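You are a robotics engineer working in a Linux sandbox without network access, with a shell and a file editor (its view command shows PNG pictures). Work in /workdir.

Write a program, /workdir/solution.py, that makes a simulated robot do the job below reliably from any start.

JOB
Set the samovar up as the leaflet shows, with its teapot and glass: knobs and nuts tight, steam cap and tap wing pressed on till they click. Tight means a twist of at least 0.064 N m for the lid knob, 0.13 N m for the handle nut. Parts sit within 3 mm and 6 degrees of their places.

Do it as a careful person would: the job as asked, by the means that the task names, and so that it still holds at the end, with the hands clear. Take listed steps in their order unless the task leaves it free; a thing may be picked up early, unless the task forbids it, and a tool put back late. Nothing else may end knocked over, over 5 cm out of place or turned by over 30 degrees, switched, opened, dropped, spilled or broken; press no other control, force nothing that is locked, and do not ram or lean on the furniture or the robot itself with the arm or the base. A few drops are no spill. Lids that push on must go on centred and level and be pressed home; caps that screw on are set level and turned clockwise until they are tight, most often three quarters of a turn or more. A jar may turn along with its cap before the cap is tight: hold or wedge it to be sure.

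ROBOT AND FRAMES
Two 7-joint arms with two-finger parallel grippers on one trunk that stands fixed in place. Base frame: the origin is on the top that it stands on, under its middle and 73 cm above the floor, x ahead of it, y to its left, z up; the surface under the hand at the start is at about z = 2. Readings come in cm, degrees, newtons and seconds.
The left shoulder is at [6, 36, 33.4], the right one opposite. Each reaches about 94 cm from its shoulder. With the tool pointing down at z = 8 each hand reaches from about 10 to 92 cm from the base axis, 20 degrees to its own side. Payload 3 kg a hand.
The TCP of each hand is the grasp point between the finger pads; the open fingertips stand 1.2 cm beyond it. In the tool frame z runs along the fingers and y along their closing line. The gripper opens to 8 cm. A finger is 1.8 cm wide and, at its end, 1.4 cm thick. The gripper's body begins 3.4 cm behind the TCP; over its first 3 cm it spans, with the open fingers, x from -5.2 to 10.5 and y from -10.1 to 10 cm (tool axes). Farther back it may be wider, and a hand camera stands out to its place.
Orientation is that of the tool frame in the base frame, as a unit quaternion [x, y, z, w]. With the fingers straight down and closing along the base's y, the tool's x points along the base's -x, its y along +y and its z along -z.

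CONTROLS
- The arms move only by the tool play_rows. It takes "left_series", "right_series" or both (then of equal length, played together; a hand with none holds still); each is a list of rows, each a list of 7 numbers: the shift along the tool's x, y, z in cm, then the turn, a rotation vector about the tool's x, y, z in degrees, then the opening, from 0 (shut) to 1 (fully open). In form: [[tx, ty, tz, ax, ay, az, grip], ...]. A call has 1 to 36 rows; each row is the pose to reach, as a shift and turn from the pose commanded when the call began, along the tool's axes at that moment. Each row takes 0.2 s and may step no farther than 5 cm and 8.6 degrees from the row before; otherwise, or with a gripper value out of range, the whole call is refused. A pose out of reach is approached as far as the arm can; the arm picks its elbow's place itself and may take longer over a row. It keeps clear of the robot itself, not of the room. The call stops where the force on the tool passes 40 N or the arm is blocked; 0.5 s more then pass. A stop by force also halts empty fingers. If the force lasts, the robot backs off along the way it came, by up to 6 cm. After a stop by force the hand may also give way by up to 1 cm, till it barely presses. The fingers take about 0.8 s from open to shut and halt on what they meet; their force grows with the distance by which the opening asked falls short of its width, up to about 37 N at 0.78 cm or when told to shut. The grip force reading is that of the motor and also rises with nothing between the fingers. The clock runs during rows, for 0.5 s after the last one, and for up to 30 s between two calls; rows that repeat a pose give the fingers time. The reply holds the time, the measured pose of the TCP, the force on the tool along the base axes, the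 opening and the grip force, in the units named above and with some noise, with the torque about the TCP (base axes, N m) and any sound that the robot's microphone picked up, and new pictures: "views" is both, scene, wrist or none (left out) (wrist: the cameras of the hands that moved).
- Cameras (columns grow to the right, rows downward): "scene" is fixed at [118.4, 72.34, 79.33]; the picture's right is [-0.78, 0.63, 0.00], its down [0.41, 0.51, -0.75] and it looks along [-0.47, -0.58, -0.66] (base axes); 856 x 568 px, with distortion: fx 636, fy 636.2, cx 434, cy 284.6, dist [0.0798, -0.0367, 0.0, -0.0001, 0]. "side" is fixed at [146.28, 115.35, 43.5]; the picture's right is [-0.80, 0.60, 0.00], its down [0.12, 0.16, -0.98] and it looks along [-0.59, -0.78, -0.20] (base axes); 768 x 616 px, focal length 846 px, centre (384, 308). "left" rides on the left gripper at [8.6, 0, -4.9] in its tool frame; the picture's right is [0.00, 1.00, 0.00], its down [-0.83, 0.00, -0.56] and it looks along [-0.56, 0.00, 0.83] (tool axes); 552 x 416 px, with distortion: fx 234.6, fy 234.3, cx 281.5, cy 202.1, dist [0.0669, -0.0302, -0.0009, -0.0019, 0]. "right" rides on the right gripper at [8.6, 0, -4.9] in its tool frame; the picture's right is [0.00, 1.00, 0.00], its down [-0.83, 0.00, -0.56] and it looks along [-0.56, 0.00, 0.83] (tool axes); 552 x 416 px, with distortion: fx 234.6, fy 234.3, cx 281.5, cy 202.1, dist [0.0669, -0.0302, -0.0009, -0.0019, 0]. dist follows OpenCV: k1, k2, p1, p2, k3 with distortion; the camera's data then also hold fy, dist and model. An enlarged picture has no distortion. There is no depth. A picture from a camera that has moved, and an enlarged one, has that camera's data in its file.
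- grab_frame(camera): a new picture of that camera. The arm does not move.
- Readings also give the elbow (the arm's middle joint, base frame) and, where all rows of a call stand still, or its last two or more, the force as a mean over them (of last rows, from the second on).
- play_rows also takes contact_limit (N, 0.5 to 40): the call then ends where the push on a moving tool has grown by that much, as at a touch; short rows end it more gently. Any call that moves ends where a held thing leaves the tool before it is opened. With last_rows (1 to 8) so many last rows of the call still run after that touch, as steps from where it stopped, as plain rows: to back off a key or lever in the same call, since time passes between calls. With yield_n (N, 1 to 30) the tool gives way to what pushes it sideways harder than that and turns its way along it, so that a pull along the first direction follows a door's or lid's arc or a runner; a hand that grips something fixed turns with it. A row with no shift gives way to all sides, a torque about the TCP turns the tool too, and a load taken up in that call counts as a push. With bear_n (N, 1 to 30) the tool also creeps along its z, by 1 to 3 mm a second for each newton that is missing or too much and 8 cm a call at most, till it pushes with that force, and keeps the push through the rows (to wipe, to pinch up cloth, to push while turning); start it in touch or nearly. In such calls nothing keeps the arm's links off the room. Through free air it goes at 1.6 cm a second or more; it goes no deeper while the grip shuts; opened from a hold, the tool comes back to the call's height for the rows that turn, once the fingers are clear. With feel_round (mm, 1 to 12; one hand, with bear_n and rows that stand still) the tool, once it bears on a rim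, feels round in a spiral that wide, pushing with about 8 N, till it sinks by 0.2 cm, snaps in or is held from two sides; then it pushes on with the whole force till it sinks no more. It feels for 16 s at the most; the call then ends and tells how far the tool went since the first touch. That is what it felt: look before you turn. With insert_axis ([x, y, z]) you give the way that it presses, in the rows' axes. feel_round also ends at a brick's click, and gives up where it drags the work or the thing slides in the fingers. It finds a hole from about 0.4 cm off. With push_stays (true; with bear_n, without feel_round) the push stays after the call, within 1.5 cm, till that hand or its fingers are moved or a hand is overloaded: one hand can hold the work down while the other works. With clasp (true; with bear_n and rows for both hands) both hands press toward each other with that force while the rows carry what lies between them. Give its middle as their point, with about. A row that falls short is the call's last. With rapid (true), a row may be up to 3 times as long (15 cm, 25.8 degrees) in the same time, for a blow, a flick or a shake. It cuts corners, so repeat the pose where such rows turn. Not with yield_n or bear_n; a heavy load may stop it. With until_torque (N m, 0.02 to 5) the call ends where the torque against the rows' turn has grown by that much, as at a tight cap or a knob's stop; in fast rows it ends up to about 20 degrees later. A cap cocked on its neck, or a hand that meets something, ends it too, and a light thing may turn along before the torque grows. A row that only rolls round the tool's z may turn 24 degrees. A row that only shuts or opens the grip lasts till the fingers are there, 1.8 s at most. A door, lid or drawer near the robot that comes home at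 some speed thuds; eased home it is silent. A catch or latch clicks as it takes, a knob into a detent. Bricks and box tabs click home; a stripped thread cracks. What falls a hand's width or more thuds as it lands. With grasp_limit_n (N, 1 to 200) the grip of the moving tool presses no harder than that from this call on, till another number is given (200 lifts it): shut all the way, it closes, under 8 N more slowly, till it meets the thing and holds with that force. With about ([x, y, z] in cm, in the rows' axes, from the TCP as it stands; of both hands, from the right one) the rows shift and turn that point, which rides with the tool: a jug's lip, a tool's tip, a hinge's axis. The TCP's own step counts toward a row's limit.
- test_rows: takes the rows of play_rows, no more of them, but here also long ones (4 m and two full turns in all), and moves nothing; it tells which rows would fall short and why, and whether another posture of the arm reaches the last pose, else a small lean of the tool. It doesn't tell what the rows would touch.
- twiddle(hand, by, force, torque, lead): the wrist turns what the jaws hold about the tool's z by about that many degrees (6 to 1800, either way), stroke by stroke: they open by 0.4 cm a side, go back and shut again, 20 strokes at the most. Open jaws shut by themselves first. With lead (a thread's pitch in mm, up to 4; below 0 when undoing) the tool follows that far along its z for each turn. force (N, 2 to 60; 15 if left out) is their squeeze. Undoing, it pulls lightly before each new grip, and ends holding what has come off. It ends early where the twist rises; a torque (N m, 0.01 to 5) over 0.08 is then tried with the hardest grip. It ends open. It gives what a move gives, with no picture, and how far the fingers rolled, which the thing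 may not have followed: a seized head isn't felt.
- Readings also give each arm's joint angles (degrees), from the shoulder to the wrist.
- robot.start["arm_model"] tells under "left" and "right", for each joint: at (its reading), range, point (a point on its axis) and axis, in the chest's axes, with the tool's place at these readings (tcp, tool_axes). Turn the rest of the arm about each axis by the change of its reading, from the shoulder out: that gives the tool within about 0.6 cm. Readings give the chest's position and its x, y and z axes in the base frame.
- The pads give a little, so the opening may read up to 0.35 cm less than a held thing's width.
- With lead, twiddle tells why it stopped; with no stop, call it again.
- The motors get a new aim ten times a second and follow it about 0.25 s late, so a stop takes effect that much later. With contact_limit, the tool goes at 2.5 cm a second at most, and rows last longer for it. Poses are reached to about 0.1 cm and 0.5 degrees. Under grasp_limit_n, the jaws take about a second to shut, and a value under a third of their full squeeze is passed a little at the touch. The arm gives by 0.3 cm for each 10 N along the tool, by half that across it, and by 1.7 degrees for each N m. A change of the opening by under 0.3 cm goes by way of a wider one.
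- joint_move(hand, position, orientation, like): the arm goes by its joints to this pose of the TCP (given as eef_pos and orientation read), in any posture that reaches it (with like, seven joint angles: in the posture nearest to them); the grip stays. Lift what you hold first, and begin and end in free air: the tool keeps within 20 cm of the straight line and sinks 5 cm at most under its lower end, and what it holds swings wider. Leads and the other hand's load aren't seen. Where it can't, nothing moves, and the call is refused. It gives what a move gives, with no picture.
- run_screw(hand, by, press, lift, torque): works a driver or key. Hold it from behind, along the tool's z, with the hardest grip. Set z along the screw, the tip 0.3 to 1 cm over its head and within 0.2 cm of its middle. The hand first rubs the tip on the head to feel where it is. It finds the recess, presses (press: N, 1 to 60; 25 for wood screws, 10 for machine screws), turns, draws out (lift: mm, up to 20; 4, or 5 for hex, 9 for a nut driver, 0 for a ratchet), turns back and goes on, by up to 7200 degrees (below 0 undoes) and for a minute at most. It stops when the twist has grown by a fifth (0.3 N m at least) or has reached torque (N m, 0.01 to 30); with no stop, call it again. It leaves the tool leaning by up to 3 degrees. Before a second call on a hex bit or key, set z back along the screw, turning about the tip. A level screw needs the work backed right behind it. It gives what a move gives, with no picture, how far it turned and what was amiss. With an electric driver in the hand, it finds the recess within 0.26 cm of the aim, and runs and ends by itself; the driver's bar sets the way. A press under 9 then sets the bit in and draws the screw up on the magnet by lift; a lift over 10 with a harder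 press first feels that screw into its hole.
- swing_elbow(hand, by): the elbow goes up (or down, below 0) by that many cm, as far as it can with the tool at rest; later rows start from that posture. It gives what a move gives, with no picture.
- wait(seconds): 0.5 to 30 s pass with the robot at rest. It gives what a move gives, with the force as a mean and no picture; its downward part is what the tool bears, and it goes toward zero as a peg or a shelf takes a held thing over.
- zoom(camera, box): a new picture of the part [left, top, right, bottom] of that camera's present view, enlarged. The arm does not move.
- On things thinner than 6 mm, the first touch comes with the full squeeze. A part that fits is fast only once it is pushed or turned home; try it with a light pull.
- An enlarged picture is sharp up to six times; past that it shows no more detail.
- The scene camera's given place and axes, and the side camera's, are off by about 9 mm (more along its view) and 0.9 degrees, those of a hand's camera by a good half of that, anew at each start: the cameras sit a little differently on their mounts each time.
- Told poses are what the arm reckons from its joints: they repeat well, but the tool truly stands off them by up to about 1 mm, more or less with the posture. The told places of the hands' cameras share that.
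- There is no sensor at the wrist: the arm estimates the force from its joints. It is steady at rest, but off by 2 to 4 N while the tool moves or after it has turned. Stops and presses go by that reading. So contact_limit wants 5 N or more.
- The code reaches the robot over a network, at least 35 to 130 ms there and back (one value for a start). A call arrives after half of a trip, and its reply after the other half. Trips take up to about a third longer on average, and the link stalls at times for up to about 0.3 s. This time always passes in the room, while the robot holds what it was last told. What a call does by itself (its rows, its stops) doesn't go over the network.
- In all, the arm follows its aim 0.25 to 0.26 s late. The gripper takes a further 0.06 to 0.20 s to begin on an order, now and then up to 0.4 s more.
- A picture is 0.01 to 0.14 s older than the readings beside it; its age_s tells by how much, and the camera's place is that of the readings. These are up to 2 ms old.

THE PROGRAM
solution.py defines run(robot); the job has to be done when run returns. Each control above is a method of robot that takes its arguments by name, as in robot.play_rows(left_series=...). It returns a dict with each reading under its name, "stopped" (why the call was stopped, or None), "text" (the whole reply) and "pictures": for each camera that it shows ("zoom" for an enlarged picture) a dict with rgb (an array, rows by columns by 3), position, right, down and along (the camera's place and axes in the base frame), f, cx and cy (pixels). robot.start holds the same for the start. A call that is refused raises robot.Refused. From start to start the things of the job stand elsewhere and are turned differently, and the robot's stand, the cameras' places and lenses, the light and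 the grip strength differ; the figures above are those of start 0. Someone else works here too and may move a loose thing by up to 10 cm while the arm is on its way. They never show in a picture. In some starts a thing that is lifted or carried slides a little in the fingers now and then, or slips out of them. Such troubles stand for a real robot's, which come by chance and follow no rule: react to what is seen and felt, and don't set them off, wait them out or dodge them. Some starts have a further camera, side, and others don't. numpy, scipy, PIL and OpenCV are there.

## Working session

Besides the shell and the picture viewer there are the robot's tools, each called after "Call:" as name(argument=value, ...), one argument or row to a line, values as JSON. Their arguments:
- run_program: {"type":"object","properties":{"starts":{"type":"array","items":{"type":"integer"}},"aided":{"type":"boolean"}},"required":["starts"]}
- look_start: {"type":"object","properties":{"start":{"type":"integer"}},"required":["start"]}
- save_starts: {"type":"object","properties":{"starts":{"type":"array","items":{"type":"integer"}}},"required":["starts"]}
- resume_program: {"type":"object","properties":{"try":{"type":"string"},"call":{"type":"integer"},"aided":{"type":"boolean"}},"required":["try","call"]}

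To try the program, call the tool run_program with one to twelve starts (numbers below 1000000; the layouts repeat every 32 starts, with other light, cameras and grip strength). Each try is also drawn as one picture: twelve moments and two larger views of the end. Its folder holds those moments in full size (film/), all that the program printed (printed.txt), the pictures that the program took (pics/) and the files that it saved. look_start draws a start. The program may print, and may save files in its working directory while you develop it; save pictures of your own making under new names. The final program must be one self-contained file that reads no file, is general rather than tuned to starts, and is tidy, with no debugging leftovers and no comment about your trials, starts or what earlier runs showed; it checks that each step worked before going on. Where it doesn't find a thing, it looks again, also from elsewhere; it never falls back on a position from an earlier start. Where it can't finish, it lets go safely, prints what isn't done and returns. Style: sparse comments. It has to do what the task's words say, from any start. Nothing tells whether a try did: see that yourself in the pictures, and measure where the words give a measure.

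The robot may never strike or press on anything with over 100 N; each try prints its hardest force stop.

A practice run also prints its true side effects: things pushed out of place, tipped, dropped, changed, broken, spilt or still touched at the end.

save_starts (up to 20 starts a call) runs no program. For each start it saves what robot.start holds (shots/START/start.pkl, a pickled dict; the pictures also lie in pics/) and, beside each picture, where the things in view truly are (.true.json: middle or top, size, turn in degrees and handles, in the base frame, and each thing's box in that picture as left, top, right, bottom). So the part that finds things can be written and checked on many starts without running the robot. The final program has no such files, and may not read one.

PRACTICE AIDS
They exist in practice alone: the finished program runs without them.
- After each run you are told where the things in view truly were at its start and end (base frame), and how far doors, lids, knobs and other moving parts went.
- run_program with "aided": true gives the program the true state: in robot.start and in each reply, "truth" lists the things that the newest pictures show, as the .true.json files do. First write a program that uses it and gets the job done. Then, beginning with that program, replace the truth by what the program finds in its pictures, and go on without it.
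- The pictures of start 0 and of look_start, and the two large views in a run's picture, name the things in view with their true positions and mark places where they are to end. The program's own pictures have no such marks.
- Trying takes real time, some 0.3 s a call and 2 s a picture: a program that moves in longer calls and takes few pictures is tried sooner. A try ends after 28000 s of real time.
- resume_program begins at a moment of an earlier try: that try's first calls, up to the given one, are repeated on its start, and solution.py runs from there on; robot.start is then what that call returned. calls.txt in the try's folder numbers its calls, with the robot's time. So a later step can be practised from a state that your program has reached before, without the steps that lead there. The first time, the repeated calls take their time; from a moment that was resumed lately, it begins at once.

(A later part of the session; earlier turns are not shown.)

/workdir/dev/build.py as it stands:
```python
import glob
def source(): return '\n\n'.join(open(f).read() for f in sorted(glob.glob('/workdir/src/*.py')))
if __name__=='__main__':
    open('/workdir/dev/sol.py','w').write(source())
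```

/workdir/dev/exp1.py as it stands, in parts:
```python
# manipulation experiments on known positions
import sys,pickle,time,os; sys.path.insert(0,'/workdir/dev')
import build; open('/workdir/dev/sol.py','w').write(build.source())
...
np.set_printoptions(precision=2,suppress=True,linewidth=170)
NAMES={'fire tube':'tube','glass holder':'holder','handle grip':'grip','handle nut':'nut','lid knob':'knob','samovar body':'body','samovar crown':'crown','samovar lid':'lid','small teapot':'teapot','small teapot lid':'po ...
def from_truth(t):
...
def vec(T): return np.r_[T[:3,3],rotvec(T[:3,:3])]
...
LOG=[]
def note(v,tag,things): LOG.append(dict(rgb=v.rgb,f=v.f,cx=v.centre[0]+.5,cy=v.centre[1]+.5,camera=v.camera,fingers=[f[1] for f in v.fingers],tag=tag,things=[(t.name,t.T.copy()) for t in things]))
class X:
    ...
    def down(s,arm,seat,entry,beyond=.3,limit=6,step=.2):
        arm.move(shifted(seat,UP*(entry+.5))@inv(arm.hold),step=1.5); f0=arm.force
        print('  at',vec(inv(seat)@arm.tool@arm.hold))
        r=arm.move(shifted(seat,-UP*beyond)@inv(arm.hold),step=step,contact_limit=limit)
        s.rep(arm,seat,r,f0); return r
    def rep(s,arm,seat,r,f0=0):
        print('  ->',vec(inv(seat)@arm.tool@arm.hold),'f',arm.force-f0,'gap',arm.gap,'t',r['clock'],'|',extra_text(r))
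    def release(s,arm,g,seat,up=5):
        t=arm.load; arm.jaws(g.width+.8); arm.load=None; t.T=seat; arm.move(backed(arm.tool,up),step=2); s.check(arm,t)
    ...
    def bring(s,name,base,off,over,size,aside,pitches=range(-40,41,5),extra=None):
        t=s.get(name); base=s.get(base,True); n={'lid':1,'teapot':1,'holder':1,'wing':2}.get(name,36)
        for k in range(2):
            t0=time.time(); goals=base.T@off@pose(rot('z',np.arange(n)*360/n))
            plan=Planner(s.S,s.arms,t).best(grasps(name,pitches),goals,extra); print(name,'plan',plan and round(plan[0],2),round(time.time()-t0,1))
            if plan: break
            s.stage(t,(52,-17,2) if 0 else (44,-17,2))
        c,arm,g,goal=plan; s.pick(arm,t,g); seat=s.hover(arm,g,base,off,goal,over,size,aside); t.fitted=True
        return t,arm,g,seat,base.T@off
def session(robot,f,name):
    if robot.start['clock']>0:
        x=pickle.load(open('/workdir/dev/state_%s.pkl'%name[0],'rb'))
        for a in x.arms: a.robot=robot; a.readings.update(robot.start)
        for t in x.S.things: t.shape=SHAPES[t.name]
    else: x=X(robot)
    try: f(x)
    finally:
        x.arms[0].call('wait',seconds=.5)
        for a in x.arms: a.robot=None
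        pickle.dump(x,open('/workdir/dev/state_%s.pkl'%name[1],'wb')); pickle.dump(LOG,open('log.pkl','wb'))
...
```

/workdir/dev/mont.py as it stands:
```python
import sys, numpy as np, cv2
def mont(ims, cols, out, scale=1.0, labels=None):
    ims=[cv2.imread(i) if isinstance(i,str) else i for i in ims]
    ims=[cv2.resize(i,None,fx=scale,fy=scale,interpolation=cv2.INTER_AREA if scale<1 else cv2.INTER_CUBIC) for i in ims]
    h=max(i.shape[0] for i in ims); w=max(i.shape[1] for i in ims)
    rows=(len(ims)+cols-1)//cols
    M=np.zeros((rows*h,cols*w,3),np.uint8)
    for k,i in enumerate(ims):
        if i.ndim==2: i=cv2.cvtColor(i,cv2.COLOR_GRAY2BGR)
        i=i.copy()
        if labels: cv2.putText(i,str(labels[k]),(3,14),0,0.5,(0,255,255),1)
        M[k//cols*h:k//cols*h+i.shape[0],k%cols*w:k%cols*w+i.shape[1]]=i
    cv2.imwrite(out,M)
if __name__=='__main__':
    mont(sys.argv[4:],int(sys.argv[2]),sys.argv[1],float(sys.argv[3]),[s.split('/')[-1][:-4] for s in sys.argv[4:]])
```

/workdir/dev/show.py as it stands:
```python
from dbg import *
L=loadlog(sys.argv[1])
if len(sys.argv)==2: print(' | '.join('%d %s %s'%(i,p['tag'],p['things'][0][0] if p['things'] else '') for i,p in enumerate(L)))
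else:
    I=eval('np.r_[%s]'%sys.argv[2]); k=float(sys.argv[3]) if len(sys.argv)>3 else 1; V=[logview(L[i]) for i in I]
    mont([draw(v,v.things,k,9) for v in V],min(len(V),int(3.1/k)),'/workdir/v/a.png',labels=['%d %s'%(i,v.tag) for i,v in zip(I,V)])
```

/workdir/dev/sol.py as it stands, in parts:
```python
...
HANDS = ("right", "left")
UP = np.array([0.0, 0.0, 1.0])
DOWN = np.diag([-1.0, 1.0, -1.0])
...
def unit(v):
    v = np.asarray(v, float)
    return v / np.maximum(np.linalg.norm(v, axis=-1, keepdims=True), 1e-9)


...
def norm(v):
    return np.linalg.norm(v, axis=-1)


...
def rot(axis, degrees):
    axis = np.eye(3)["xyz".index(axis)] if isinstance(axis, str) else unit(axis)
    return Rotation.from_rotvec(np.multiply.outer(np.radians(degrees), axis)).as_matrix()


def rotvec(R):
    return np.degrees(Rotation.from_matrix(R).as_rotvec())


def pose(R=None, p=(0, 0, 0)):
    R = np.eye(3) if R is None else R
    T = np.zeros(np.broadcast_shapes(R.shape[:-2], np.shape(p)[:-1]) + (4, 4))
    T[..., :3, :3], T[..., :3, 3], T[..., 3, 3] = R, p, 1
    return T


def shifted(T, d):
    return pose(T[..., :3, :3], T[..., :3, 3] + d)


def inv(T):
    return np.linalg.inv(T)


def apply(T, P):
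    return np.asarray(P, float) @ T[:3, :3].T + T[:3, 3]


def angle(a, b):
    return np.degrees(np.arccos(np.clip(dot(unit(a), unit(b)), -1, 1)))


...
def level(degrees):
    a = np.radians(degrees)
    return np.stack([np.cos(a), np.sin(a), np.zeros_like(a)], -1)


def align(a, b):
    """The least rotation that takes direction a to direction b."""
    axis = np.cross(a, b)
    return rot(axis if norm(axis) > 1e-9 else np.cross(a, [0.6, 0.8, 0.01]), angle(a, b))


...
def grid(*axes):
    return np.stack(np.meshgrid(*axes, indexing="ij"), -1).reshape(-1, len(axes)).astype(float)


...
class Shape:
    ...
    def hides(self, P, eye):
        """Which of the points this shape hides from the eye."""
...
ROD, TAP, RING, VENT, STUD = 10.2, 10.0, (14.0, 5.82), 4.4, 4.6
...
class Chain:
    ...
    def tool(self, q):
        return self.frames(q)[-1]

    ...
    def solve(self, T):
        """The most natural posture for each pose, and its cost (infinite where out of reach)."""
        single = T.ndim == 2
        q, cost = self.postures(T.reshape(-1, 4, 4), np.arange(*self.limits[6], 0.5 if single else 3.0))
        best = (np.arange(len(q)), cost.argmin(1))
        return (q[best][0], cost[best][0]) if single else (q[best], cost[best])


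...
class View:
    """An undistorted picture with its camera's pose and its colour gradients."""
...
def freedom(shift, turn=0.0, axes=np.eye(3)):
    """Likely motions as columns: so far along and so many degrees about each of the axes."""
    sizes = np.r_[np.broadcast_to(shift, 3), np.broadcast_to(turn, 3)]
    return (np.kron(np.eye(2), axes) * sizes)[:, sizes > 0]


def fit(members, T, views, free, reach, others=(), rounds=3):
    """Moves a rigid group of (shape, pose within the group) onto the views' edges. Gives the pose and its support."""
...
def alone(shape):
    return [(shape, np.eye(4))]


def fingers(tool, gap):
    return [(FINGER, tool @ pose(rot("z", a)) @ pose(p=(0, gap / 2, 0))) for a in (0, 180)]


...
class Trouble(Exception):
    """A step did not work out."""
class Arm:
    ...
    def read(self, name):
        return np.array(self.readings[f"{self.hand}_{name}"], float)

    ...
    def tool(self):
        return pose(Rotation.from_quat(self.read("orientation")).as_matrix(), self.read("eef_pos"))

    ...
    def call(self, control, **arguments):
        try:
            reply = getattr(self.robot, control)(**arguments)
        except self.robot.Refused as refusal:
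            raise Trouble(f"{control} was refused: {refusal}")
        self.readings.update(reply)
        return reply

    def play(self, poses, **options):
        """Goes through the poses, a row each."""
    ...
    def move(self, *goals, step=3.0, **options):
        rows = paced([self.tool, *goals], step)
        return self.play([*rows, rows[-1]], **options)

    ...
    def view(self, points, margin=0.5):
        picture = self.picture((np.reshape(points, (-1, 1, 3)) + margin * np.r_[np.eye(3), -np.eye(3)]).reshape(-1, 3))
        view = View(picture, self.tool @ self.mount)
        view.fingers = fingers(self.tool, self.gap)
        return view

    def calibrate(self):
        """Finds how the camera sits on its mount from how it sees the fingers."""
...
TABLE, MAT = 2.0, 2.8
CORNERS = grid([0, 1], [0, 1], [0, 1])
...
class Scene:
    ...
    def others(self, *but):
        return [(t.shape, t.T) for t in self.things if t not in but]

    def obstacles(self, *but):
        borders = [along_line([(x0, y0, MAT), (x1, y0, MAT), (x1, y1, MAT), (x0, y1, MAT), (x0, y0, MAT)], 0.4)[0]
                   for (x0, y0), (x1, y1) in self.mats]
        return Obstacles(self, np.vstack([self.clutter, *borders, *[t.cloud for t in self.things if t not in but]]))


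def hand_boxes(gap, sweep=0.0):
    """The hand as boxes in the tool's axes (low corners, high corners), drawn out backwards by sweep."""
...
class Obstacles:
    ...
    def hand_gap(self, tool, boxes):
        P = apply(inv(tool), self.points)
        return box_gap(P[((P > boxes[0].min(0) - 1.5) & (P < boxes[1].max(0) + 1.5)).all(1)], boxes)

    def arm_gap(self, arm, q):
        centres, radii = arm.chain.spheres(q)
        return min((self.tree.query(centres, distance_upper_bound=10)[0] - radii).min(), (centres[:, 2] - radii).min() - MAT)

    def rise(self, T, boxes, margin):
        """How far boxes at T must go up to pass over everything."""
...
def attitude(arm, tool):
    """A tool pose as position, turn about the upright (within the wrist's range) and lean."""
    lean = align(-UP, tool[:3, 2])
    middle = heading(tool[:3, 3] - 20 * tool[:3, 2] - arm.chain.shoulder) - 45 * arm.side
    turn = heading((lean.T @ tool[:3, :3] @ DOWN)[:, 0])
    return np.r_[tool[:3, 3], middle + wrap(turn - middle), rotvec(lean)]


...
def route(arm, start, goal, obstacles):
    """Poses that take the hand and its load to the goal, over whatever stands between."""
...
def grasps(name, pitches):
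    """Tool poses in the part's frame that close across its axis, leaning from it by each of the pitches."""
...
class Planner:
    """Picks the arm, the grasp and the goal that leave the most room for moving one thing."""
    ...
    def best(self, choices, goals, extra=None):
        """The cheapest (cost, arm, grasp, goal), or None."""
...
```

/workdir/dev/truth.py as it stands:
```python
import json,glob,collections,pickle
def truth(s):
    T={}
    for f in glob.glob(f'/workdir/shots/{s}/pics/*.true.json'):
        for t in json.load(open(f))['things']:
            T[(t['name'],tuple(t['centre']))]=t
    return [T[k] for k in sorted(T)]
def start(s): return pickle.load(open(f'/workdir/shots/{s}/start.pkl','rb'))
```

```bash
cd /workdir && tail -1 runs/011_start0/calls.txt && cat > solution.py <<'E'
import sys; sys.path.insert(0,'/workdir/dev')
from exp1 import *
def f(x):
    t,arm,g,seat,nom=x.cur; T0=x.T0
    def tr():
        v=arm.view(apply(seat,t.shape.cloud),.4); r=arm.readings; T,s=fit(alone(t.shape),shifted(seat,UP*.15),[v],freedom([.03,.03,.1]),.3,x.S.others(t)); t.T=T; note(v,'tw',[t])
        print('     ',vec(inv(seat)@T)[:3],round(s,2),[(q['centre'],q['yaw']) for q in r['truth'] if ('knob' in str(q) or 'samovar lid' in str(q)) and q['centre'][2]>10])
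    T0=shifted(T0,-UP*.1)@pose(rot('z',-5))
    for k in range(12):
        arm.opening=2.6; arm.move(T0)
        r=arm.call('twiddle',hand=arm.hand,by=70,force=20,torque=.09,lead=1.0); x.rep(arm,seat,r); tr()
        if r['stopped']: break
def run(robot): session(robot,f,'de')
E
```

```text
134 187.5 s wait
```

Call:
resume_program(
  try="011_start0",
  call=134,
  aided=true,
)

```text
start 0: the program ran to its end; ended at 296 s after 31 calls; force stops 0; side effects: none; picture: runs/012_start0/film.png
truly, at the start (base frame, cm): samovar body middle [56.9, 7.1, 10.4], turned 84.0 degrees; fire tube middle [67.2, -39.7, 9.5], turned 12.0 degrees; samovar lid middle [58.8, -25.2, 4.2], turned 107.0 degrees; handle grip middle [73.2, -17.0, 4.8], turned 94.0 degrees; handle grip middle [49.9, -11.7, 4.0], turned -42.0 degrees; samovar crown middle [83.1, 28.4, 4.7], turned -75.0 degrees; tap spindle middle [73.9, 5.6, 4.1], turned 99.0 degrees; small teapot middle [61.9, 43.0, 6.3], turned 2.0 degrees; tea strainer middle [46.7, 30.9, 4.2], turned -178.0 degrees; small teapot lid middle [81.2, 16.9, 3.6], turned -163.0 degrees; glass holder middle [85.7, 41.0, 4.6], turned 4.0 degrees; waisted tea glass middle [73.9, 35.2, 6.4], turned -166.0 degrees; lid knob middle [83.4, -9.5, 3.2], turned -57.0 degrees; handle nut middle [85.9, -38.5, 2.9], turned 165.0 degrees; lid knob middle [82.4, -28.0, 4.0], turned 68.0 degrees; handle nut middle [78.3, -2.3, 2.9], turned -45.0 degrees
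truly, at the end (base frame, cm): samovar body middle [56.9, 7.1, 10.4], turned 84.0 degrees; fire tube middle [52.0, 7.6, 15.3], turned 14.0 degrees; samovar lid middle [52.1, 7.6, 19.2], turned 84.0 degrees; handle grip middle [73.2, -17.0, 4.8], turned 93.0 degrees; handle grip middle [49.9, -11.7, 4.0], turned -42.0 degrees; samovar crown middle [83.1, 28.4, 4.7], turned -75.0 degrees; tap spindle middle [73.9, 5.6, 4.1], turned 99.0 degrees; small teapot middle [61.9, 43.0, 6.3], turned 2.0 degrees; tea strainer middle [46.7, 30.9, 4.2], turned -178.0 degrees; small teapot lid middle [81.2, 16.9, 3.6], turned -163.0 degrees; glass holder middle [85.7, 41.0, 4.6], turned 4.0 degrees; waisted tea glass middle [73.9, 35.2, 6.4], turned -166.0 degrees; lid knob middle [83.4, -9.5, 3.2], turned -57.0 degrees; handle nut middle [85.9, -38.5, 2.9], turned 165.0 degrees; lid knob middle [52.6, 12.2, 20.2], turned 179.0 degrees; handle nut middle [78.3, -2.3, 2.9], turned -45.0 degrees
  -> [ -0.05   0.03   0.14  -0.49   0.64 -65.22] f [-0.7 -2.1  0.2] gap 2.91 t 197.1 | fingers rolled: 70.0 strokes: 2
      [-0.03  0.01  0.2 ] 0.76 [([51.9, 7.6, 19.2], 82.0), ([52.5, 12.2, 20.4], 72.0)]
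  -> [ -0.09   0.01   0.2   -0.92   0.31 -65.58] f [-0.3 -0.5 -1.3] gap 2.91 t 207.4 | fingers rolled: 70.0 strokes: 2
      [-0.06  0.03  0.21] 0.75 [([51.9, 7.6, 19.2], 82.0), ([52.5, 12.1, 20.3], 2.0)]
  -> [ -0.03  -0.06   0.14  -0.48   0.1  -65.12] f [ 0.3  1.1 -1. ] gap 2.91 t 217.4 | fingers rolled: 70.0 strokes: 2
      [ 0.   -0.01  0.17] 0.76 [([51.9, 7.6, 19.2], 82.0), ([52.5, 12.2, 20.3], -68.0)]
  -> [ -0.06   0.04   0.19  -0.59   0.42 -64.97] f [-0.5 -0.9 -1.8] gap 2.91 t 227.7 | fingers rolled: 70.0 strokes: 2
      [-0.04  0.03  0.18] 0.76 [([51.9, 7.6, 19.2], 82.0), ([52.5, 12.2, 20.3], -139.0)]
  -> [ -0.04   0.01   0.14  -0.81   0.53 -65.48] f [-0.7 -1.7 -1.2] gap 2.91 t 237.7 | fingers rolled: 70.0 strokes: 2
      [-0.03  0.01  0.18] 0.75 [([51.9, 7.6, 19.2], 82.0), ([52.5, 12.2, 20.3], 151.0)]
  -> [ -0.    -0.02   0.15  -0.7    0.21 -65.07] f [-0.2  1.2  0. ] gap 2.91 t 248.0 | fingers rolled: 70.0 strokes: 2
      [ 0.01 -0.01  0.15] 0.74 [([51.9, 7.6, 19.2], 82.0), ([52.5, 12.2, 20.3], 81.0)]
  -> [ -0.06   0.03   0.15  -0.48   0.37 -65.33] f [ 0.3 -0.4  0. ] gap 2.91 t 258.0 | fingers rolled: 70.0 strokes: 2
      [-0.05  0.02  0.14] 0.73 [([51.9, 7.6, 19.2], 81.0), ([52.6, 12.2, 20.3], 10.0)]
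  -> [ -0.05   0.01   0.19  -0.86   0.42 -65.22] f [-0.3 -0.7 -0.8] gap 2.91 t 268.0 | fingers rolled: 70.0 strokes: 2
      [-0.02  0.02  0.1 ] 0.75 [([51.9, 7.6, 19.2], 82.0), ([52.5, 12.2, 20.2], -59.0)]
  -> [ -0.02  -0.03   0.17  -0.48   0.37 -65.33] f [ 0.4 -1.2 -1.5] gap 2.89 t 278.0 | fingers rolled: 70.0 strokes: 2
      [0.   0.   0.08] 0.74 [([51.9, 7.6, 19.2], 83.0), ([52.4, 12.2, 20.2], -129.0)]
  -> [ -0.14   0.06   0.17  -0.36   0.12 -14.23] f [-1.  -1.8 -1.4] gap 2.91 t 295.3 | fingers rolled: 42.0 strokes: 2 stopped: the twist at the wrist rose to the torque asked for
      [-0.07 -0.01  0.09] 0.56 [([52.1, 7.6, 19.2], 84.0), ([52.6, 12.2, 20.2], 179.0)]
```

```bash
cd /workdir && tail -1 runs/012_start0/calls.txt && python3 - <<'E'
s=open('dev/exp1.py').read()
s=s.replace("""            plan=Planner(s.S,s.arms,t).best(grasps(name,pitches),goals,extra);""","""            P=Planner(s.S,s.arms,t); feat=apply(base.T@off,(size[1]+.3)*UP+.3*size[0]*level(np.arange(0,360,90.)))
            def extra(arm,tool):
                eye=(shifted(tool,UP*over)@arm.mount)[:3,3]; hid=np.zeros(len(feat),bool)
                for o in s.S.things:
                    if o.fitted or o.name=='body': hid|=o.shape.hides(apply(inv(o.T),feat),apply(inv(o.T),eye))
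                c=2*hid.mean()
                if name in('knob','nut'): c+=200/max(np.ptp(s.swing(arm,tool,P.obstacles)),1)
                return c
            plan=P.best(grasps(name,pitches),goals,extra);""")
s=s.replace("def session(","""    def swing(s,arm,tool,O):
        a=np.arange(-180,181,5.); Ts=tool@pose(rot('z',a)); q,c=arm.chain.solve(Ts); B=hand_boxes(2.95); out=[]
        for d in(-1,1):
            i=36
            while 0<i<72 and c[i+d]<c[36]+.4 and abs(q[i+d]-q[i]).max()<60 and O.hand_gap(Ts[i+d],B)>.3: i+=d
            out.append(a[i])
        return out
    def screw(s,t,arm,g,seat,free,torque,lead):
        r=arm.play([arm.tool]*3,bear_n=4); s.rep(arm,seat,r)
        T0=arm.tool; lo,hi=s.swing(arm,shifted(T0,-UP*.3),s.S.obstacles(t)); print('  swing',lo,hi)
        def tr(r): print('     ',[(q['centre'],q['yaw']) for q in arm.call('grab_frame',camera=arm.hand)['truth'] if NAMES[q['name']]==t.name and norm(q['centre']-seat[:3,3])<3])
        tr(0); at=0; done=0; h=arm.hand
        for k in range(30):
            if done+hi-at>free: break
            sink=done/360*lead/10; rows=[]; O=inv(arm.tool)
            def row(a,gap): D=O@T0@pose(rot('z',a),UP*sink); return [*D[:3,3],*rotvec(D[:3,:3]),gap/8]
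            def roll(a,b,gap): n=int(abs(b-a)/23.5)+1; return [row(a+(b-a)*min(i,n)/n,gap) for i in range(n+2)]
            rows=[row(at,arm.gap if k else 0)]+roll(at,hi,g.width-.25)+roll(hi,lo,g.width+.7); done+=hi-at; at=lo
            r=arm.call('play_rows',**{h+'_series':np.round(rows,4).tolist()})
            if k%4==0: s.rep(arm,seat,r); print('     done',done); tr(r)
        print('     done',done); tr(r)
        for k in range(20):
            arm.opening=2.6; arm.move(T0@pose(rot('z',(lo+hi)/2),UP*sink),T0@pose(rot('z',lo),UP*sink)) if k else 0
            r=arm.call('twiddle',hand=h,by=hi-lo,force=20,torque=torque,lead=lead); s.rep(arm,seat,r); tr(r); done+=r['fingers rolled']; sink=done/360*lead/10
            if r['stopped']: break
def session(""")
open('dev/exp1.py','w').write(s)
E
cat > solution.py <<'E'
import sys; sys.path.insert(0,'/workdir/dev')
from exp1 import *
def f(x):
    t,arm,g,seat,nom=x.cur; x.release(arm,g,nom)
    t,arm,g,seat,nom=x.bring('knob','lid',pose(p=(0,-STUD,1.2)),2.5,(1.5,.3),5,pitches=[0])
    x.down(arm,seat,.8,.3,step=.1); x.screw(t,arm,g,seat,720,.09,.8); x.release(arm,g,nom)
    for y in (ROD,-ROD):
        t,arm,g,seat,nom=x.bring('grip','body',pose(p=(0,y,11.75)),6.5,(2,3),5)
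        x.down(arm,seat,5,.1,step=.3); x.release(arm,g,nom,6)
    t,arm,g,seat,nom=x.bring('nut','body',pose(p=(0,ROD,15.75)),2.8,(1.5,.3),5,pitches=[0])
    x.down(arm,seat,1,.3,step=.1); x.cur=t,arm,g,seat,nom
def run(robot): session(robot,f,'ef')
E
```

```text
165 296.4 s wait
```

Call:
resume_program(
  try="012_start0",
  call=165,
  aided=true,
)

```text
start 0: the program ran to its end; ended at 498 s after 108 calls; force stops 0; side effects: samovar nut1 is still touched; picture: runs/013_start0/film.png
truly, at the start (base frame, cm): samovar body middle [56.9, 7.1, 10.4], turned 84.0 degrees; fire tube middle [67.2, -39.7, 9.5], turned 12.0 degrees; samovar lid middle [58.8, -25.2, 4.2], turned 107.0 degrees; handle grip middle [73.2, -17.0, 4.8], turned 94.0 degrees; handle grip middle [49.9, -11.7, 4.0], turned -42.0 degrees; samovar crown middle [83.1, 28.4, 4.7], turned -75.0 degrees; tap spindle middle [73.9, 5.6, 4.1], turned 99.0 degrees; small teapot middle [61.9, 43.0, 6.3], turned 2.0 degrees; tea strainer middle [46.7, 30.9, 4.2], turned -178.0 degrees; small teapot lid middle [81.2, 16.9, 3.6], turned -163.0 degrees; glass holder middle [85.7, 41.0, 4.6], turned 4.0 degrees; waisted tea glass middle [73.9, 35.2, 6.4], turned -166.0 degrees; lid knob middle [83.4, -9.5, 3.2], turned -57.0 degrees; handle nut middle [85.9, -38.5, 2.9], turned 165.0 degrees; lid knob middle [82.4, -28.0, 4.0], turned 68.0 degrees; handle nut middle [78.3, -2.3, 2.9], turned -45.0 degrees
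truly, at the end (base frame, cm): samovar body middle [54.8, 6.4, 10.4], turned 74.0 degrees; fire tube middle [49.9, 7.7, 15.3], turned 6.0 degrees; samovar lid middle [49.9, 7.8, 19.2], turned 72.0 degrees; handle grip middle [62.9, -8.0, 3.0], turned 118.0 degrees; handle grip middle [60.3, 18.1, 3.0], turned 42.0 degrees; samovar crown middle [83.1, 28.4, 4.7], turned -75.0 degrees; tap spindle middle [73.9, 5.6, 4.1], turned 99.0 degrees; small teapot middle [61.9, 43.0, 6.3], turned 2.0 degrees; tea strainer middle [46.7, 30.9, 4.2], turned -178.0 degrees; small teapot lid middle [81.2, 16.9, 3.6], turned -163.0 degrees; glass holder middle [85.7, 41.0, 4.6], turned 4.0 degrees; waisted tea glass middle [73.9, 35.2, 6.4], turned -166.0 degrees; lid knob middle [52.0, 5.2, 19.9], turned -61.0 degrees; handle nut middle [85.9, -38.5, 2.9], turned 165.0 degrees; lid knob middle [51.3, 12.2, 20.2], turned 167.0 degrees; handle nut middle [53.3, 17.8, 19.7], turned -64.0 degrees
.13
grip plan 1.94 1.1
 pick grip right d [-0.01 -0.03 -0.    0.    0.    0.  ] z 1.998 sup 0.68
  err [ 0.08  0.04 -0.02  0.08  0.35  0.26] gap 2.03 f [ 0.6  1.3 -0.1] [0.5 1.3 0. ] None q [ -1.  28.  26. 134. -31.  24. -66.]
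  inhand [-0.08  0.    2.9 ] was [-0.09 -0.04  2.91] axis [ 0.63 -0.02] [ 0.35 -0.08] sup 0.73 gap 2.03 f [0.9 0.9 1.4]
  go None [-0.02  0.16 -0.08  0.05 -0.16  0.05]
  base body [ 0.03 -0.03 -0.01  0.    0.   -0.1 ] z 1.961 sup 0.2
  inhand [-0.09 -0.01  2.91] was [-0.09 -0.04  2.91] axis [0.57 0.1 ] [ 0.35 -0.08] sup 0.74 gap 2.03 f [0.  1.5 0.8]
  at [-0.04  0.01  5.47 -0.14 -0.19  0.05]
  -> [-0.02  0.03  5.08  0.33 -0.19  0.21] f [ 1.3 -0.7 -2. ] gap 2.03 t 422.1 | stopped in row 5 (right hand): the force on the tool changed by as much as was asked; 
  check grip [ 0.01  0.01 -0.11 -0.15  0.33  0.  ] 0.11
grip plan 2.0 1.1
 pick grip right d [ 0.05  0.03 -0.    0.    0.    0.  ] z 2.797 sup 0.56
  err [-0.08 -0.06 -0.01 -0.12 -0.19 -0.08] gap 2.03 f [ 1.7  0.  -2.1] [ 1.9  0.1 -1.7] None q [ -7.  53.  28.  88. -30.  47. -82.]
  inhand [ 0.07 -0.01  2.33] was [0.08 0.05 2.34] axis [-0.3   0.47] [-0.19  0.12] sup 0.72 gap 2.03 f [ 2.   0.7 -2.8]
  go stopped in row 9 (right hand): the held thing left the tool; the commanded pose is now the measured one [ 7.78 -2.79  2.61  0.45  0.54  2.37]
  base body [-0.03 -0.   -0.01  0.    0.   -0.07] z 1.953 sup 0.13
  inhand [0.08 0.04 2.36] was [0.08 0.05 2.34] axis [-0.02 -0.05] [-0.19  0.12] sup 0.16 gap 0.0 f [ 1.9  0.8 -0.8]
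  at [ 0.09 -0.02  5.51 -0.11 -0.14 -0.13]
  -> [-0.06 -0.02 -0.15  0.2   0.04  0.22] f [-0.6 -1.1  3.7] gap 0.0 t 446.5 | 
  check grip [ 0.   -0.   -0.22 -0.05  0.14 -0.  ] 0.1
nut plan 3.62 61.3
 pick nut right d [-0.08  0.02 -0.02  0.    0.    0.  ] z 1.975 sup 0.63
  err [-0.03  0.07 -0.02 -0.24 -0.27 -0.08] gap 1.81 f [-0.4 -1.9  0.4] [-0.5 -1.7  0.4] None q [  15.   80.   28.   36.  -30.   68. -103.]
  inhand [ 0.   -0.01  1.5 ] was [ 0.03 -0.07  1.47] axis [0.32 0.26] [-0.27  0.24] sup 0.71 gap 1.81 f [ 1.2 -1.3  1. ]
  go None [-0.12 -0.1   0.08  0.06 -0.15  0.08]
  base body [ 0.08  0.06 -0.    0.    0.   -0.26] z 1.953 sup 0.18
  inhand [ 0.04 -0.01  1.72] was [ 0.03 -0.07  1.47] axis [0.63 0.29] [-0.27  0.24] sup 0.72 gap 1.77 f [ 0.  -0.7  0.3]
  at [-0.04 -0.04  1.47  0.31  0.01 -0.34]
  -> [-0.02 -0.02  1.19  0.31  0.01 -0.34] f [-0.5  0.8 -1.7] gap 1.77 t 497.0 | stopped in row 8 (right hand): the force on the tool changed by as much as was asked;
```

```bash
cd /workdir && cut -c1-190 runs/013_start0/printed.txt | head -50; tail -1 runs/013_start0/calls.txt
```

```text
  check knob [ 0.02  0.05  0.34 -1.03  0.34  0.  ] 0.59
knob plan None 0.0
 pick knob right d [-0.04 -0.01 -0.06  0.    0.    0.  ] z 1.936 sup 0.7
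  err [ 0.03  0.08  0.   -0.09  0.   -0.32] gap 1.79 f [-0.6 -0.6 -0.3] [-0.3 -0.1 -0.6] None q [ 12.  74.  12.  44.  -6.  55. -46.]
  inhand [ 0.22 -0.02  2.15] was [ 0.24 -0.08  2.18] axis [-9.37  0.46] [-9.95  0.04] sup 0.77 gap 1.79 f [ 0.  -0.3 -1.7]
  go None [ 0.01 -0.02  0.16  0.01  0.33 -0.12]
  at [ 0.04  0.03  0.48 -0.26 -0.19  0.11]
  -> [-0.01  0.02  0.01  0.3   0.41 -0.45] f [0.  1.  0.8] gap 1.79 t 315.4 | 
  check knob [-0.04 -0.01  0.01  0.34  0.04  0.  ] 0.63
knob plan 4.6 50.7
 pick knob right d [ 0.01 -0.08  0.04  0.    0.   -0.  ] z 2.048 sup 0.65
  err [-0.    0.02 -0.06  0.22 -0.08  0.24] gap 1.77 f [-1.   0.7  0.4] [-1.   0.6  0.1] None q [ -4.  21.  24. 148. -33.  15. -89.]
  inhand [-0.06  0.01  2.28] was [-0.   -0.02  2.25] axis [ 0.65 -0.17] [-0.08 -0.22] sup 0.69 gap 1.77 f [-1.2  0.5 -1. ]
  go None [-0.14  0.1   0.09  0.16  0.36 -0.34]
  base lid [ 0.34  0.09 -0.14  0.    0.    1.11] z 17.591 sup 0.5
  inhand [-0.12 -0.02  2.05] was [-0.   -0.02  2.25] axis [-0.02  0.05] [-0.08 -0.22] sup 0.38 gap 1.79 f [-0.2  0.1  1.2]
  at [ 0.05 -0.02  1.27 -0.    0.12 -0.04]
  -> [-0.05 -0.02  0.46 -0.16  0.13 -0.04] f [0.5 1.9 0.6] gap 1.79 t 364.9 | stopped in row 11 (right hand): the force on the tool changed by as much as was asked; 
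  -> [-0.02 -0.01  0.45 -0.09  0.04 -0.04] f [-1.   0.4  4.7] gap 1.79 t 366.1 | 
  swing -20.0 60.0
      [([51.5, 3.4, 20.5], 19.0)]
  -> [ 0.2  -0.67  0.3  -0.52 -0.15 19.14] f [  6.7 -10.7   0.8] gap 2.62 t 369.5 | 
     done 60.0
      []
  -> [-0.13  0.07  0.34  0.1   0.18 20.01] f [10.8 -7.2  0.1] gap 2.7 t 383.8 | 
     done 380.0
      [([52.2, 5.6, 20.0], -61.0)]
  -> [-0.06  0.03  0.32  0.01  0.11 20.01] f [ 8.1 -5.3  0.5] gap 2.62 t 398.0 | 
     done 700.0
      [([52.2, 5.5, 19.9], -59.0)]
     done 700.0
      [([52.2, 5.5, 19.9], -59.0)]
  -> [ 0.12 -0.17  0.34 -0.24  0.06 19.49] f [ 0.1  0.4 -0.3] gap 0.0 t 401.1 | fingers rolled: 0.0 strokes: 0 stopped: the jaws are shut, and hold nothing
      [([51.7, 5.1, 19.9], -74.0)]
  check knob [ 0.   -0.01 -0.28  0.    0.02  0.  ] 0.13
grip plan 1.94 1.1
 pick grip right d [-0.01 -0.03 -0.    0.    0.    0.  ] z 1.998 sup 0.68
  err [ 0.08  0.04 -0.02  0.08  0.35  0.26] gap 2.03 f [ 0.6  1.3 -0.1] [0.5 1.3 0. ] None q [ -1.  28.  26. 134. -31.  24. -66.]
  inhand [-0.08  0.    2.9 ] was [-0.09 -0.04  2.91] axis [ 0.63 -0.02] [ 0.35 -0.08] sup 0.73 gap 2.03 f [0.9 0.9 1.4]
  go None [-0.02  0.16 -0.08  0.05 -0.16  0.05]
  base body [ 0.03 -0.03 -0.01  0.    0.   -0.1 ] z 1.961 sup 0.2
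  inhand [-0.09 -0.01  2.91] was [-0.09 -0.04  2.91] axis [0.57 0.1 ] [ 0.35 -0.08] sup 0.74 gap 2.03 f [0.  1.5 0.8]
  at [-0.04  0.01  5.47 -0.14 -0.19  0.05]
  -> [-0.02  0.03  5.08  0.33 -0.19  0.21] f [ 1.3 -0.7 -2. ] gap 2.03 t 422.1 | stopped in row 5 (right hand): the force on the tool changed by as much as was asked; 
  check grip [ 0.01  0.01 -0.11 -0.15  0.33  0.  ] 0.11
grip plan 2.0 1.1
 pick grip right d [ 0.05  0.03 -0.    0.    0.    0.  ] z 2.797 sup 0.56
  err [-0.08 -0.06 -0.01 -0.12 -0.19 -0.08] gap 2.03 f [ 1.7  0.  -2.1] [ 1.9  0.1 -1.7] None q [ -7.  53.  28.  88. -30.  47. -82.]
  inhand [ 0.07 -0.01  2.33] was [0.08 0.05 2.34] axis [-0.3   0.47] [-0.19  0.12] sup 0.72 gap 2.03 f [ 2.   0.7 -2.8]
  go stopped in row 9 (right hand): the held thing left the tool; the commanded pose is now the measured one [ 7.78 -2.79  2.61  0.45  0.54  2.37]
273 498.1 s wait
```

```bash
cd /workdir/dev; python3 show.py 13; python3 show.py 13 0,7:11,12
```

```text
0 check knob | 1 pick knob | 2 pick knob | 3 hand knob | 4 check knob | 5 pick knob | 6 pick knob | 7 hand knob | 8 base lid | 9 base lid | 10 hand knob | 11 check knob | 12 pick grip | 13 pick grip | 14 hand grip | 15 base body | 16 base body | 17 hand grip | 18 check grip | 19 pick grip | 20 pick grip | 21 hand grip | 22 base body | 23 base body | 24 hand grip | 25 check grip | 26 pick nut | 27 pick nut | 28 hand nut | 29 base body | 30 base body | 31 hand nut
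```

View /workdir/v/a.png

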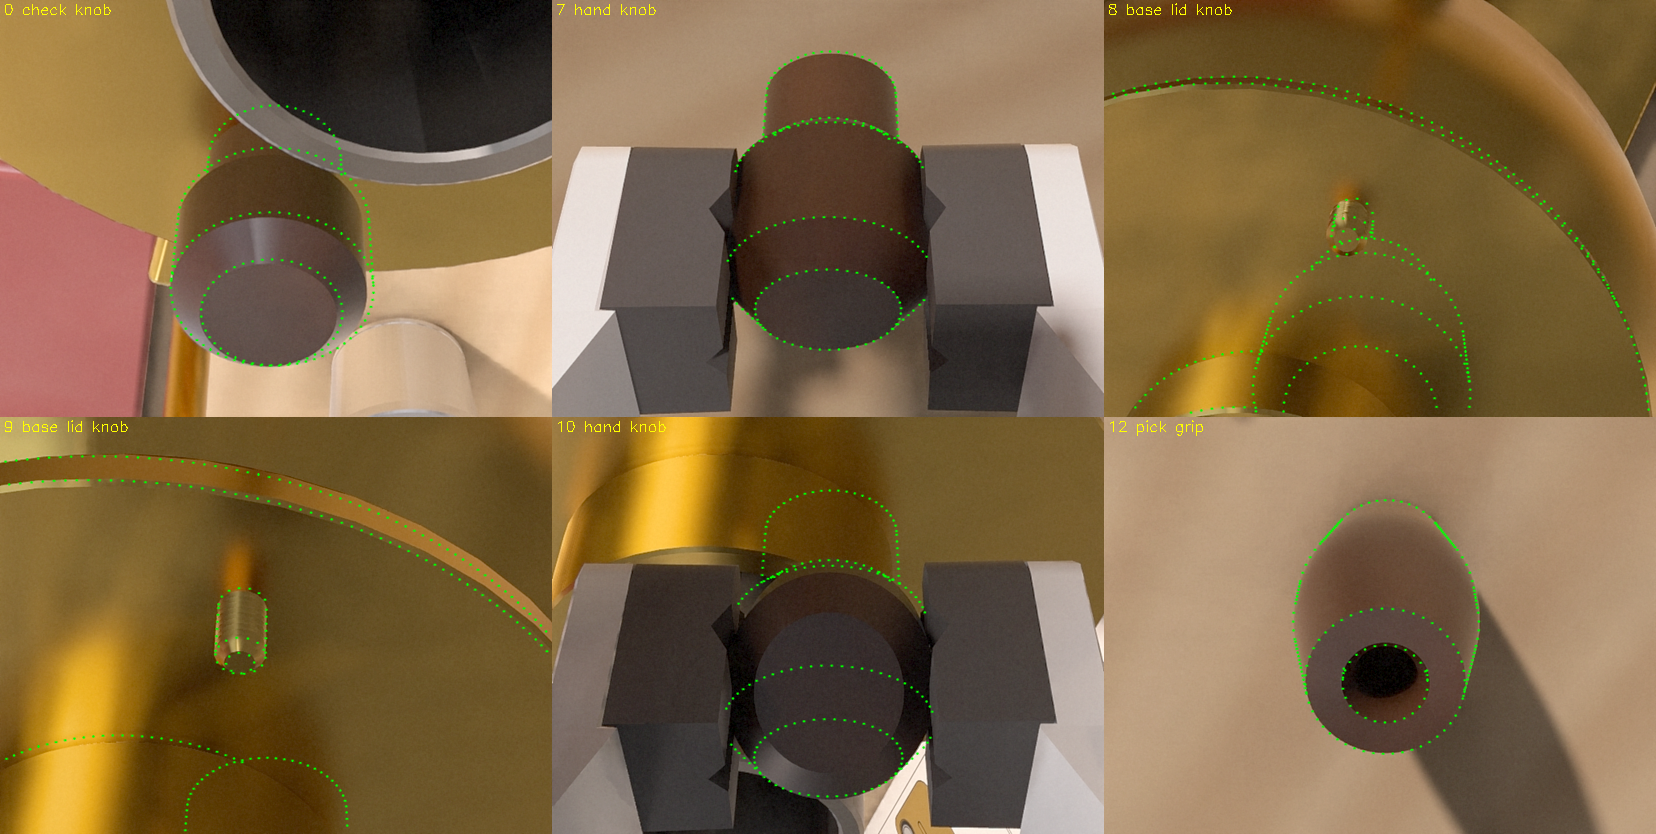

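```bash
cd /workdir/dev; cat > m10.py <<'E'
from dbg import *
ims=[]
for s in (0,3,9,27):
    st=start(s)
    for c in('scene','side'):
        v=View(st['pictures'][c]); ims.append((255*(v.rgb[:400,:520,::-1]/255.)**.7).astype(np.uint8))
mont([ims[i] for i in (0,1,2,4,6,7)],3,'../v/a.png')
E
python3 m10.py
```

```text
(no output)
```

View /workdir/v/a.png

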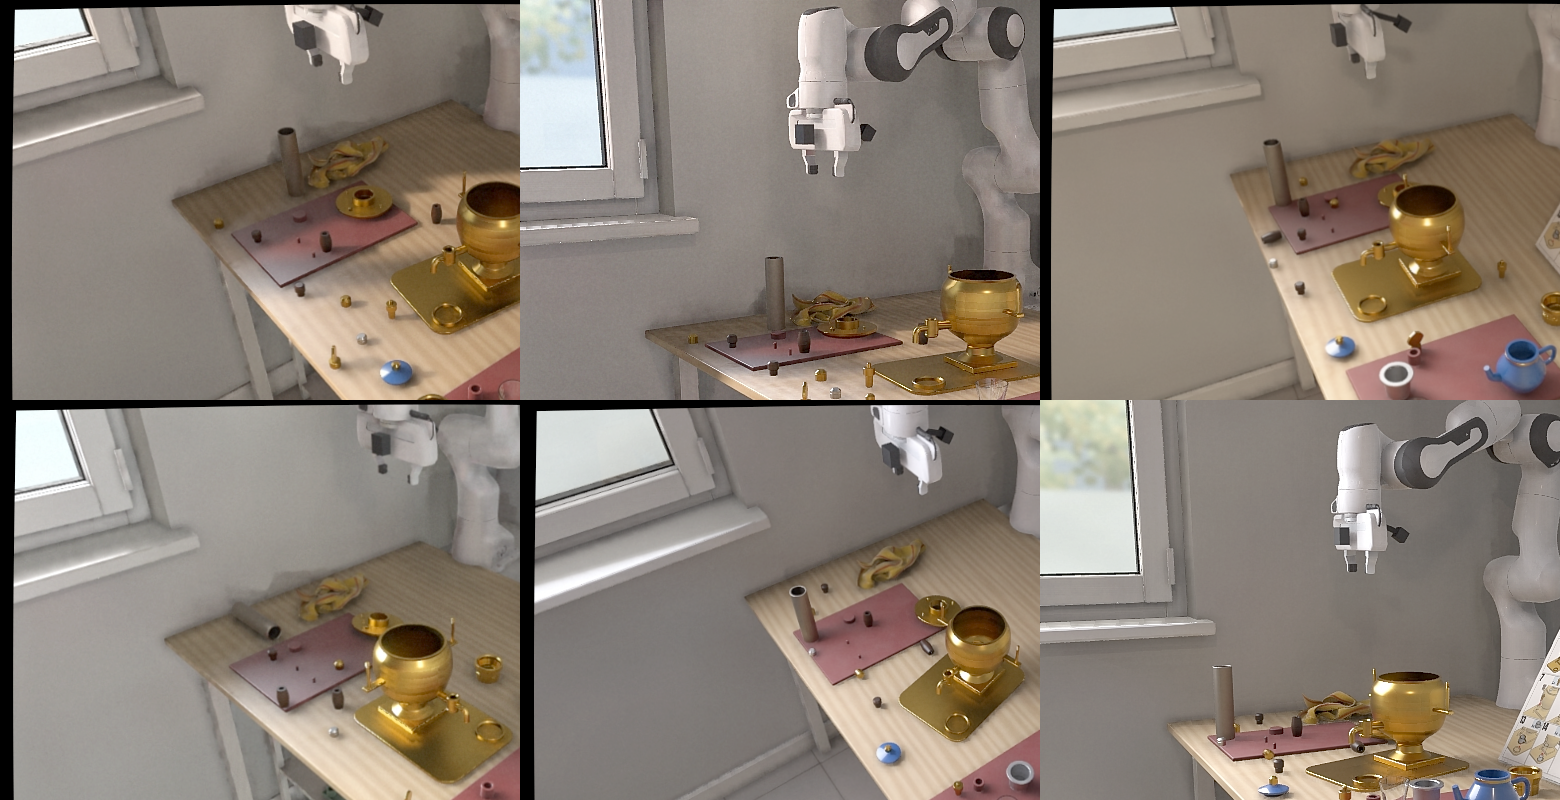

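```bash
cd /workdir/dev; cat > m10.py <<'E'
from dbg import *
def tri(s,a,b):
    st=start(s); A=np.zeros((3,3)); B=np.zeros(3)
    for c,u in(('scene',a),('side',b)):
        v=View(st['pictures'][c]); d=unit(v.camera[:3,:3]@np.r_[(np.array(u)-v.centre)/v.f,1]); M=np.eye(3)-np.outer(d,d); A+=M; B+=M@v.eye
    return np.linalg.solve(A,B)
print(tri(0,(202,91),(177,218)),tri(0,(172,200),(125,330)),tri(0,(176,88),(148,214)))
print(tri(27,(248,112),(174,222)),tri(27,(225,196),(128,324)),tri(27,(215,97),(148,214)))
E
python3 m10.py; python3 - <<'E'
import json,glob
for f in sorted(glob.glob('/workdir/runs/008_start0/pics/*.json'))[:2]: print(f,json.load(open(f)).keys())
E
python3 - <<'E'
import sys; sys.path.insert(0,'/workdir/dev')
from truth import *
import numpy as np
P=np.array([t['centre'] for s in range(32) for t in truth(s)])
print(P.min(0),P.max(0)); 
for s in range(32):
  for t in truth(s):
    if abs(t['centre'][1])>47 or t['centre'][0]>87.5: print(s,t['name'],t['centre'],t['yaw'],t['tilt'])
E
```

```text
[ 79.015 -45.148  26.732] [ 89.764 -48.476   4.67 ] [ 83.143 -48.508  27.399]
[ 79.94  -46.195  24.905] [ 90.656 -49.493   2.533] [ 84.077 -54.019  26.223]
/workdir/runs/008_start0/pics/063_zoom.json dict_keys(['position', 'right', 'down', 'along', 'f', 'cx', 'cy', 'age_s'])
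/workdir/runs/008_start0/pics/066_zoom.json dict_keys(['position', 'right', 'down', 'along', 'f', 'cx', 'cy', 'age_s'])
[ 46.  -54.6   2.9] [89.5 56.2 10.4]
1 fire tube [70.9, -47.2, 9.5] -76.0 0
1 handle nut [80.9, -50.1, 2.9] -69.0 0
2 handle nut [85.5, -49.2, 2.9] 120.0 0
2 tap spindle [89.5, 29.9, 4.1] 179.0 0
3 glass holder [74.4, 54.6, 3.8] 31.0 0
6 waisted tea glass [75.6, 50.9, 5.6] -166.0 0
8 fire tube [75.8, -47.3, 9.5] -10.0 0
8 glass holder [73.0, 49.4, 3.8] -169.0 0
8 handle nut [87.9, -27.1, 2.9] -54.0 0
9 waisted tea glass [85.5, 47.4, 5.6] 71.0 0
10 handle nut [87.6, 4.4, 2.9] 138.0 0
10 lid knob [87.9, -25.2, 3.2] -67.0 0
11 fire tube [73.9, -54.6, 3.8] -180.0 90
12 tea strainer [84.6, 48.8, 4.2] 158.0 0
14 tap spindle [68.5, 54.9, 4.1] 153.0 0
15 glass holder [88.8, 6.5, 3.8] 155.0 0
16 glass holder [87.8, 42.3, 4.1] -56.0 16
17 handle nut [88.7, -22.5, 2.9] -50.0 0
18 handle nut [88.3, 9.1, 2.9] 156.0 0
18 small teapot lid [71.0, 47.8, 3.6] -106.0 0
19 handle grip [88.7, -18.0, 4.0] 5.0 0
19 small teapot lid [73.3, 53.3, 3.6] 14.0 0
20 glass holder [76.1, 53.6, 3.8] 126.0 0
22 glass holder [69.2, 56.2, 3.8] 23.0 0
22 lid knob [87.6, -14.1, 2.9] -86.0 90
23 tap spindle [88.5, 29.2, 4.1] 176.0 0
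25 handle grip [87.9, -25.0, 4.0] 132.0 0
25 small teapot lid [83.6, 49.7, 3.6] 99.0 0
26 glass holder [69.6, 52.4, 3.8] -48.0 0
26 tap spindle [77.2, 49.3, 4.1] -170.0 0
27 glass holder [78.1, 50.7, 3.8] 53.0 0
28 glass holder [71.8, 55.0, 3.8] -150.0 0
30 glass holder [83.6, 50.8, 3.8] -109.0 0
31 lid knob [88.5, -25.9, 3.2] -69.0 0
31 tap spindle [68.3, 52.8, 4.1] 126.0 0
```

```bash
cd /workdir; df -h . | tail -1; du -sh runs; cat > src/j_cell.py <<'E'
# ---------------------------------------------------------------- moving about and looking

WORKTOP = np.array([[42.0, -58.0], [92.0, 58.0]])


class Cell:
    """Both arms at the table."""

    def __init__(self, robot):
        self.arms = [Arm(robot, hand) for hand in HANDS]
        self.scene = Scene()

    def travel(self, arm, goal):
        reply = arm.move(*route(arm, arm.tool, goal, self.scene.obstacles(arm.load))[1:], step=4.8)
        if reply["stopped"]:
            raise Trouble(f"the {arm.hand} arm was stopped on its way: {reply['stopped']}")

    def park(self, arm):
        rest = pose(DOWN, (42, 7 + 49 * arm.side, 42))
        if norm(arm.tool[:3, 3] - rest[:3, 3]) > 2:
            self.travel(arm, rest)

    def go(self, arm, goal):
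        self.park(self.arms[arm is self.arms[0]])
        self.travel(arm, goal)

    def station(self, eye, target):
        """Brings a hand's camera to the eye point, facing the target. Gives that arm, or None."""
        obstacles, options = self.scene.obstacles(), []
        for arm in self.arms:
            tools = []
            for turn, slant in itertools.product(range(0, 360, 15), (14, 22, 30)):
                R = rot("z", turn) @ DOWN
                R = align(R @ rot("y", -slant) @ UP, target - eye) @ R
                tools.append(pose(R, eye - R @ arm.mount[:3, 3]))
            for tool, q, strain in zip(tools, *arm.chain.solve(np.array(tools))):
                change = attitude(arm, tool) - attitude(arm, arm.tool)
                cost = strain + angle(tool[:3, 2], -UP) / 30 + abs(change[3]) / 400 + norm(change[:3]) / 150 - arm.side * eye[1] / 25
                options.append((cost, arm, tool, q))
        for cost, arm, tool, q in sorted(options, key=lambda o: o[0]):
            if np.isfinite(cost) and obstacles.rise(tool, hand_boxes(arm.gap), 2) <= 0 and obstacles.arm_gap(arm, q) > 2:
                self.go(arm, tool)
                return arm
        return None

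    def sweep(self):
        """Pictures of the whole worktop, each patch from several sides."""
        size = np.ptp(WORKTOP, axis=0) / [2, 4]
        patches = [np.c_[WORKTOP[0] + (cell + CORNERS[::2, :2]) * size, np.full(4, TABLE + 1)] for cell in grid(range(2), range(4))]
        views = []
        for side, (x, y, z) in itertools.product((-1, 1), [(43, 13, 41), (75, 13, 38), (75, 38, 38), (43, 38, 41)]):
            arm = self.station(np.array([x, y * side, z]), np.array([66, y * side, TABLE]))
            if arm:
                views += [arm.view(patch) for patch in patches if abs(patch[:, 1].mean() - y * side) < 33]
        return views
E
cat >> dev/dbg.py <<'E'
_lv=logview
def logview(p):
    if 'png' in p: p=dict(p,rgb=cv2.imdecode(p['png'],1))
    return _lv(p)
E
cat > solution.py <<'E'
import sys; sys.path.insert(0,'/workdir/dev')
from exp1 import *
def run(robot):
    t0=time.time(); c=Cell(robot); c.scene.clutter=grid([50,60,70],[-10,0,10],[19.])
    orig=Arm.picture
    def pic(arm,P):
        p=orig(arm,P); q={k:v for k,v in p.items() if k!='rgb'}
        LOG.append(dict(q,png=cv2.imencode('.png',p['rgb'])[1],camera=arm.tool@arm.mount,tool=arm.tool,hand=arm.hand,gap=arm.gap,fingers=[f[1] for f in fingers(arm.tool,arm.gap)],tag=tag,things=[])); return p
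    Arm.picture=pic
    tag='cal'
    for a in c.arms:
        m=a.mount; a.calibrate(); print(a.hand,vec(a.mount@inv(m)))
    st=Cell.station
    def station(self,eye,target):
        nonlocal tag
        arm=st(self,eye,target)
        if arm and eye[0]>60: tag='full'; arm.view(target,40)
        if not arm: print('no station',eye)
        tag='sweep'; return arm
    Cell.station=station
    try: c.sweep()
    finally: pickle.dump(LOG,open('log.pkl','wb')); print(len(LOG),round(t0%10000),round(time.time()-t0))
E
```

```text
/dev/vda        252G  1.9G   80G   3% /
259M	runs
```

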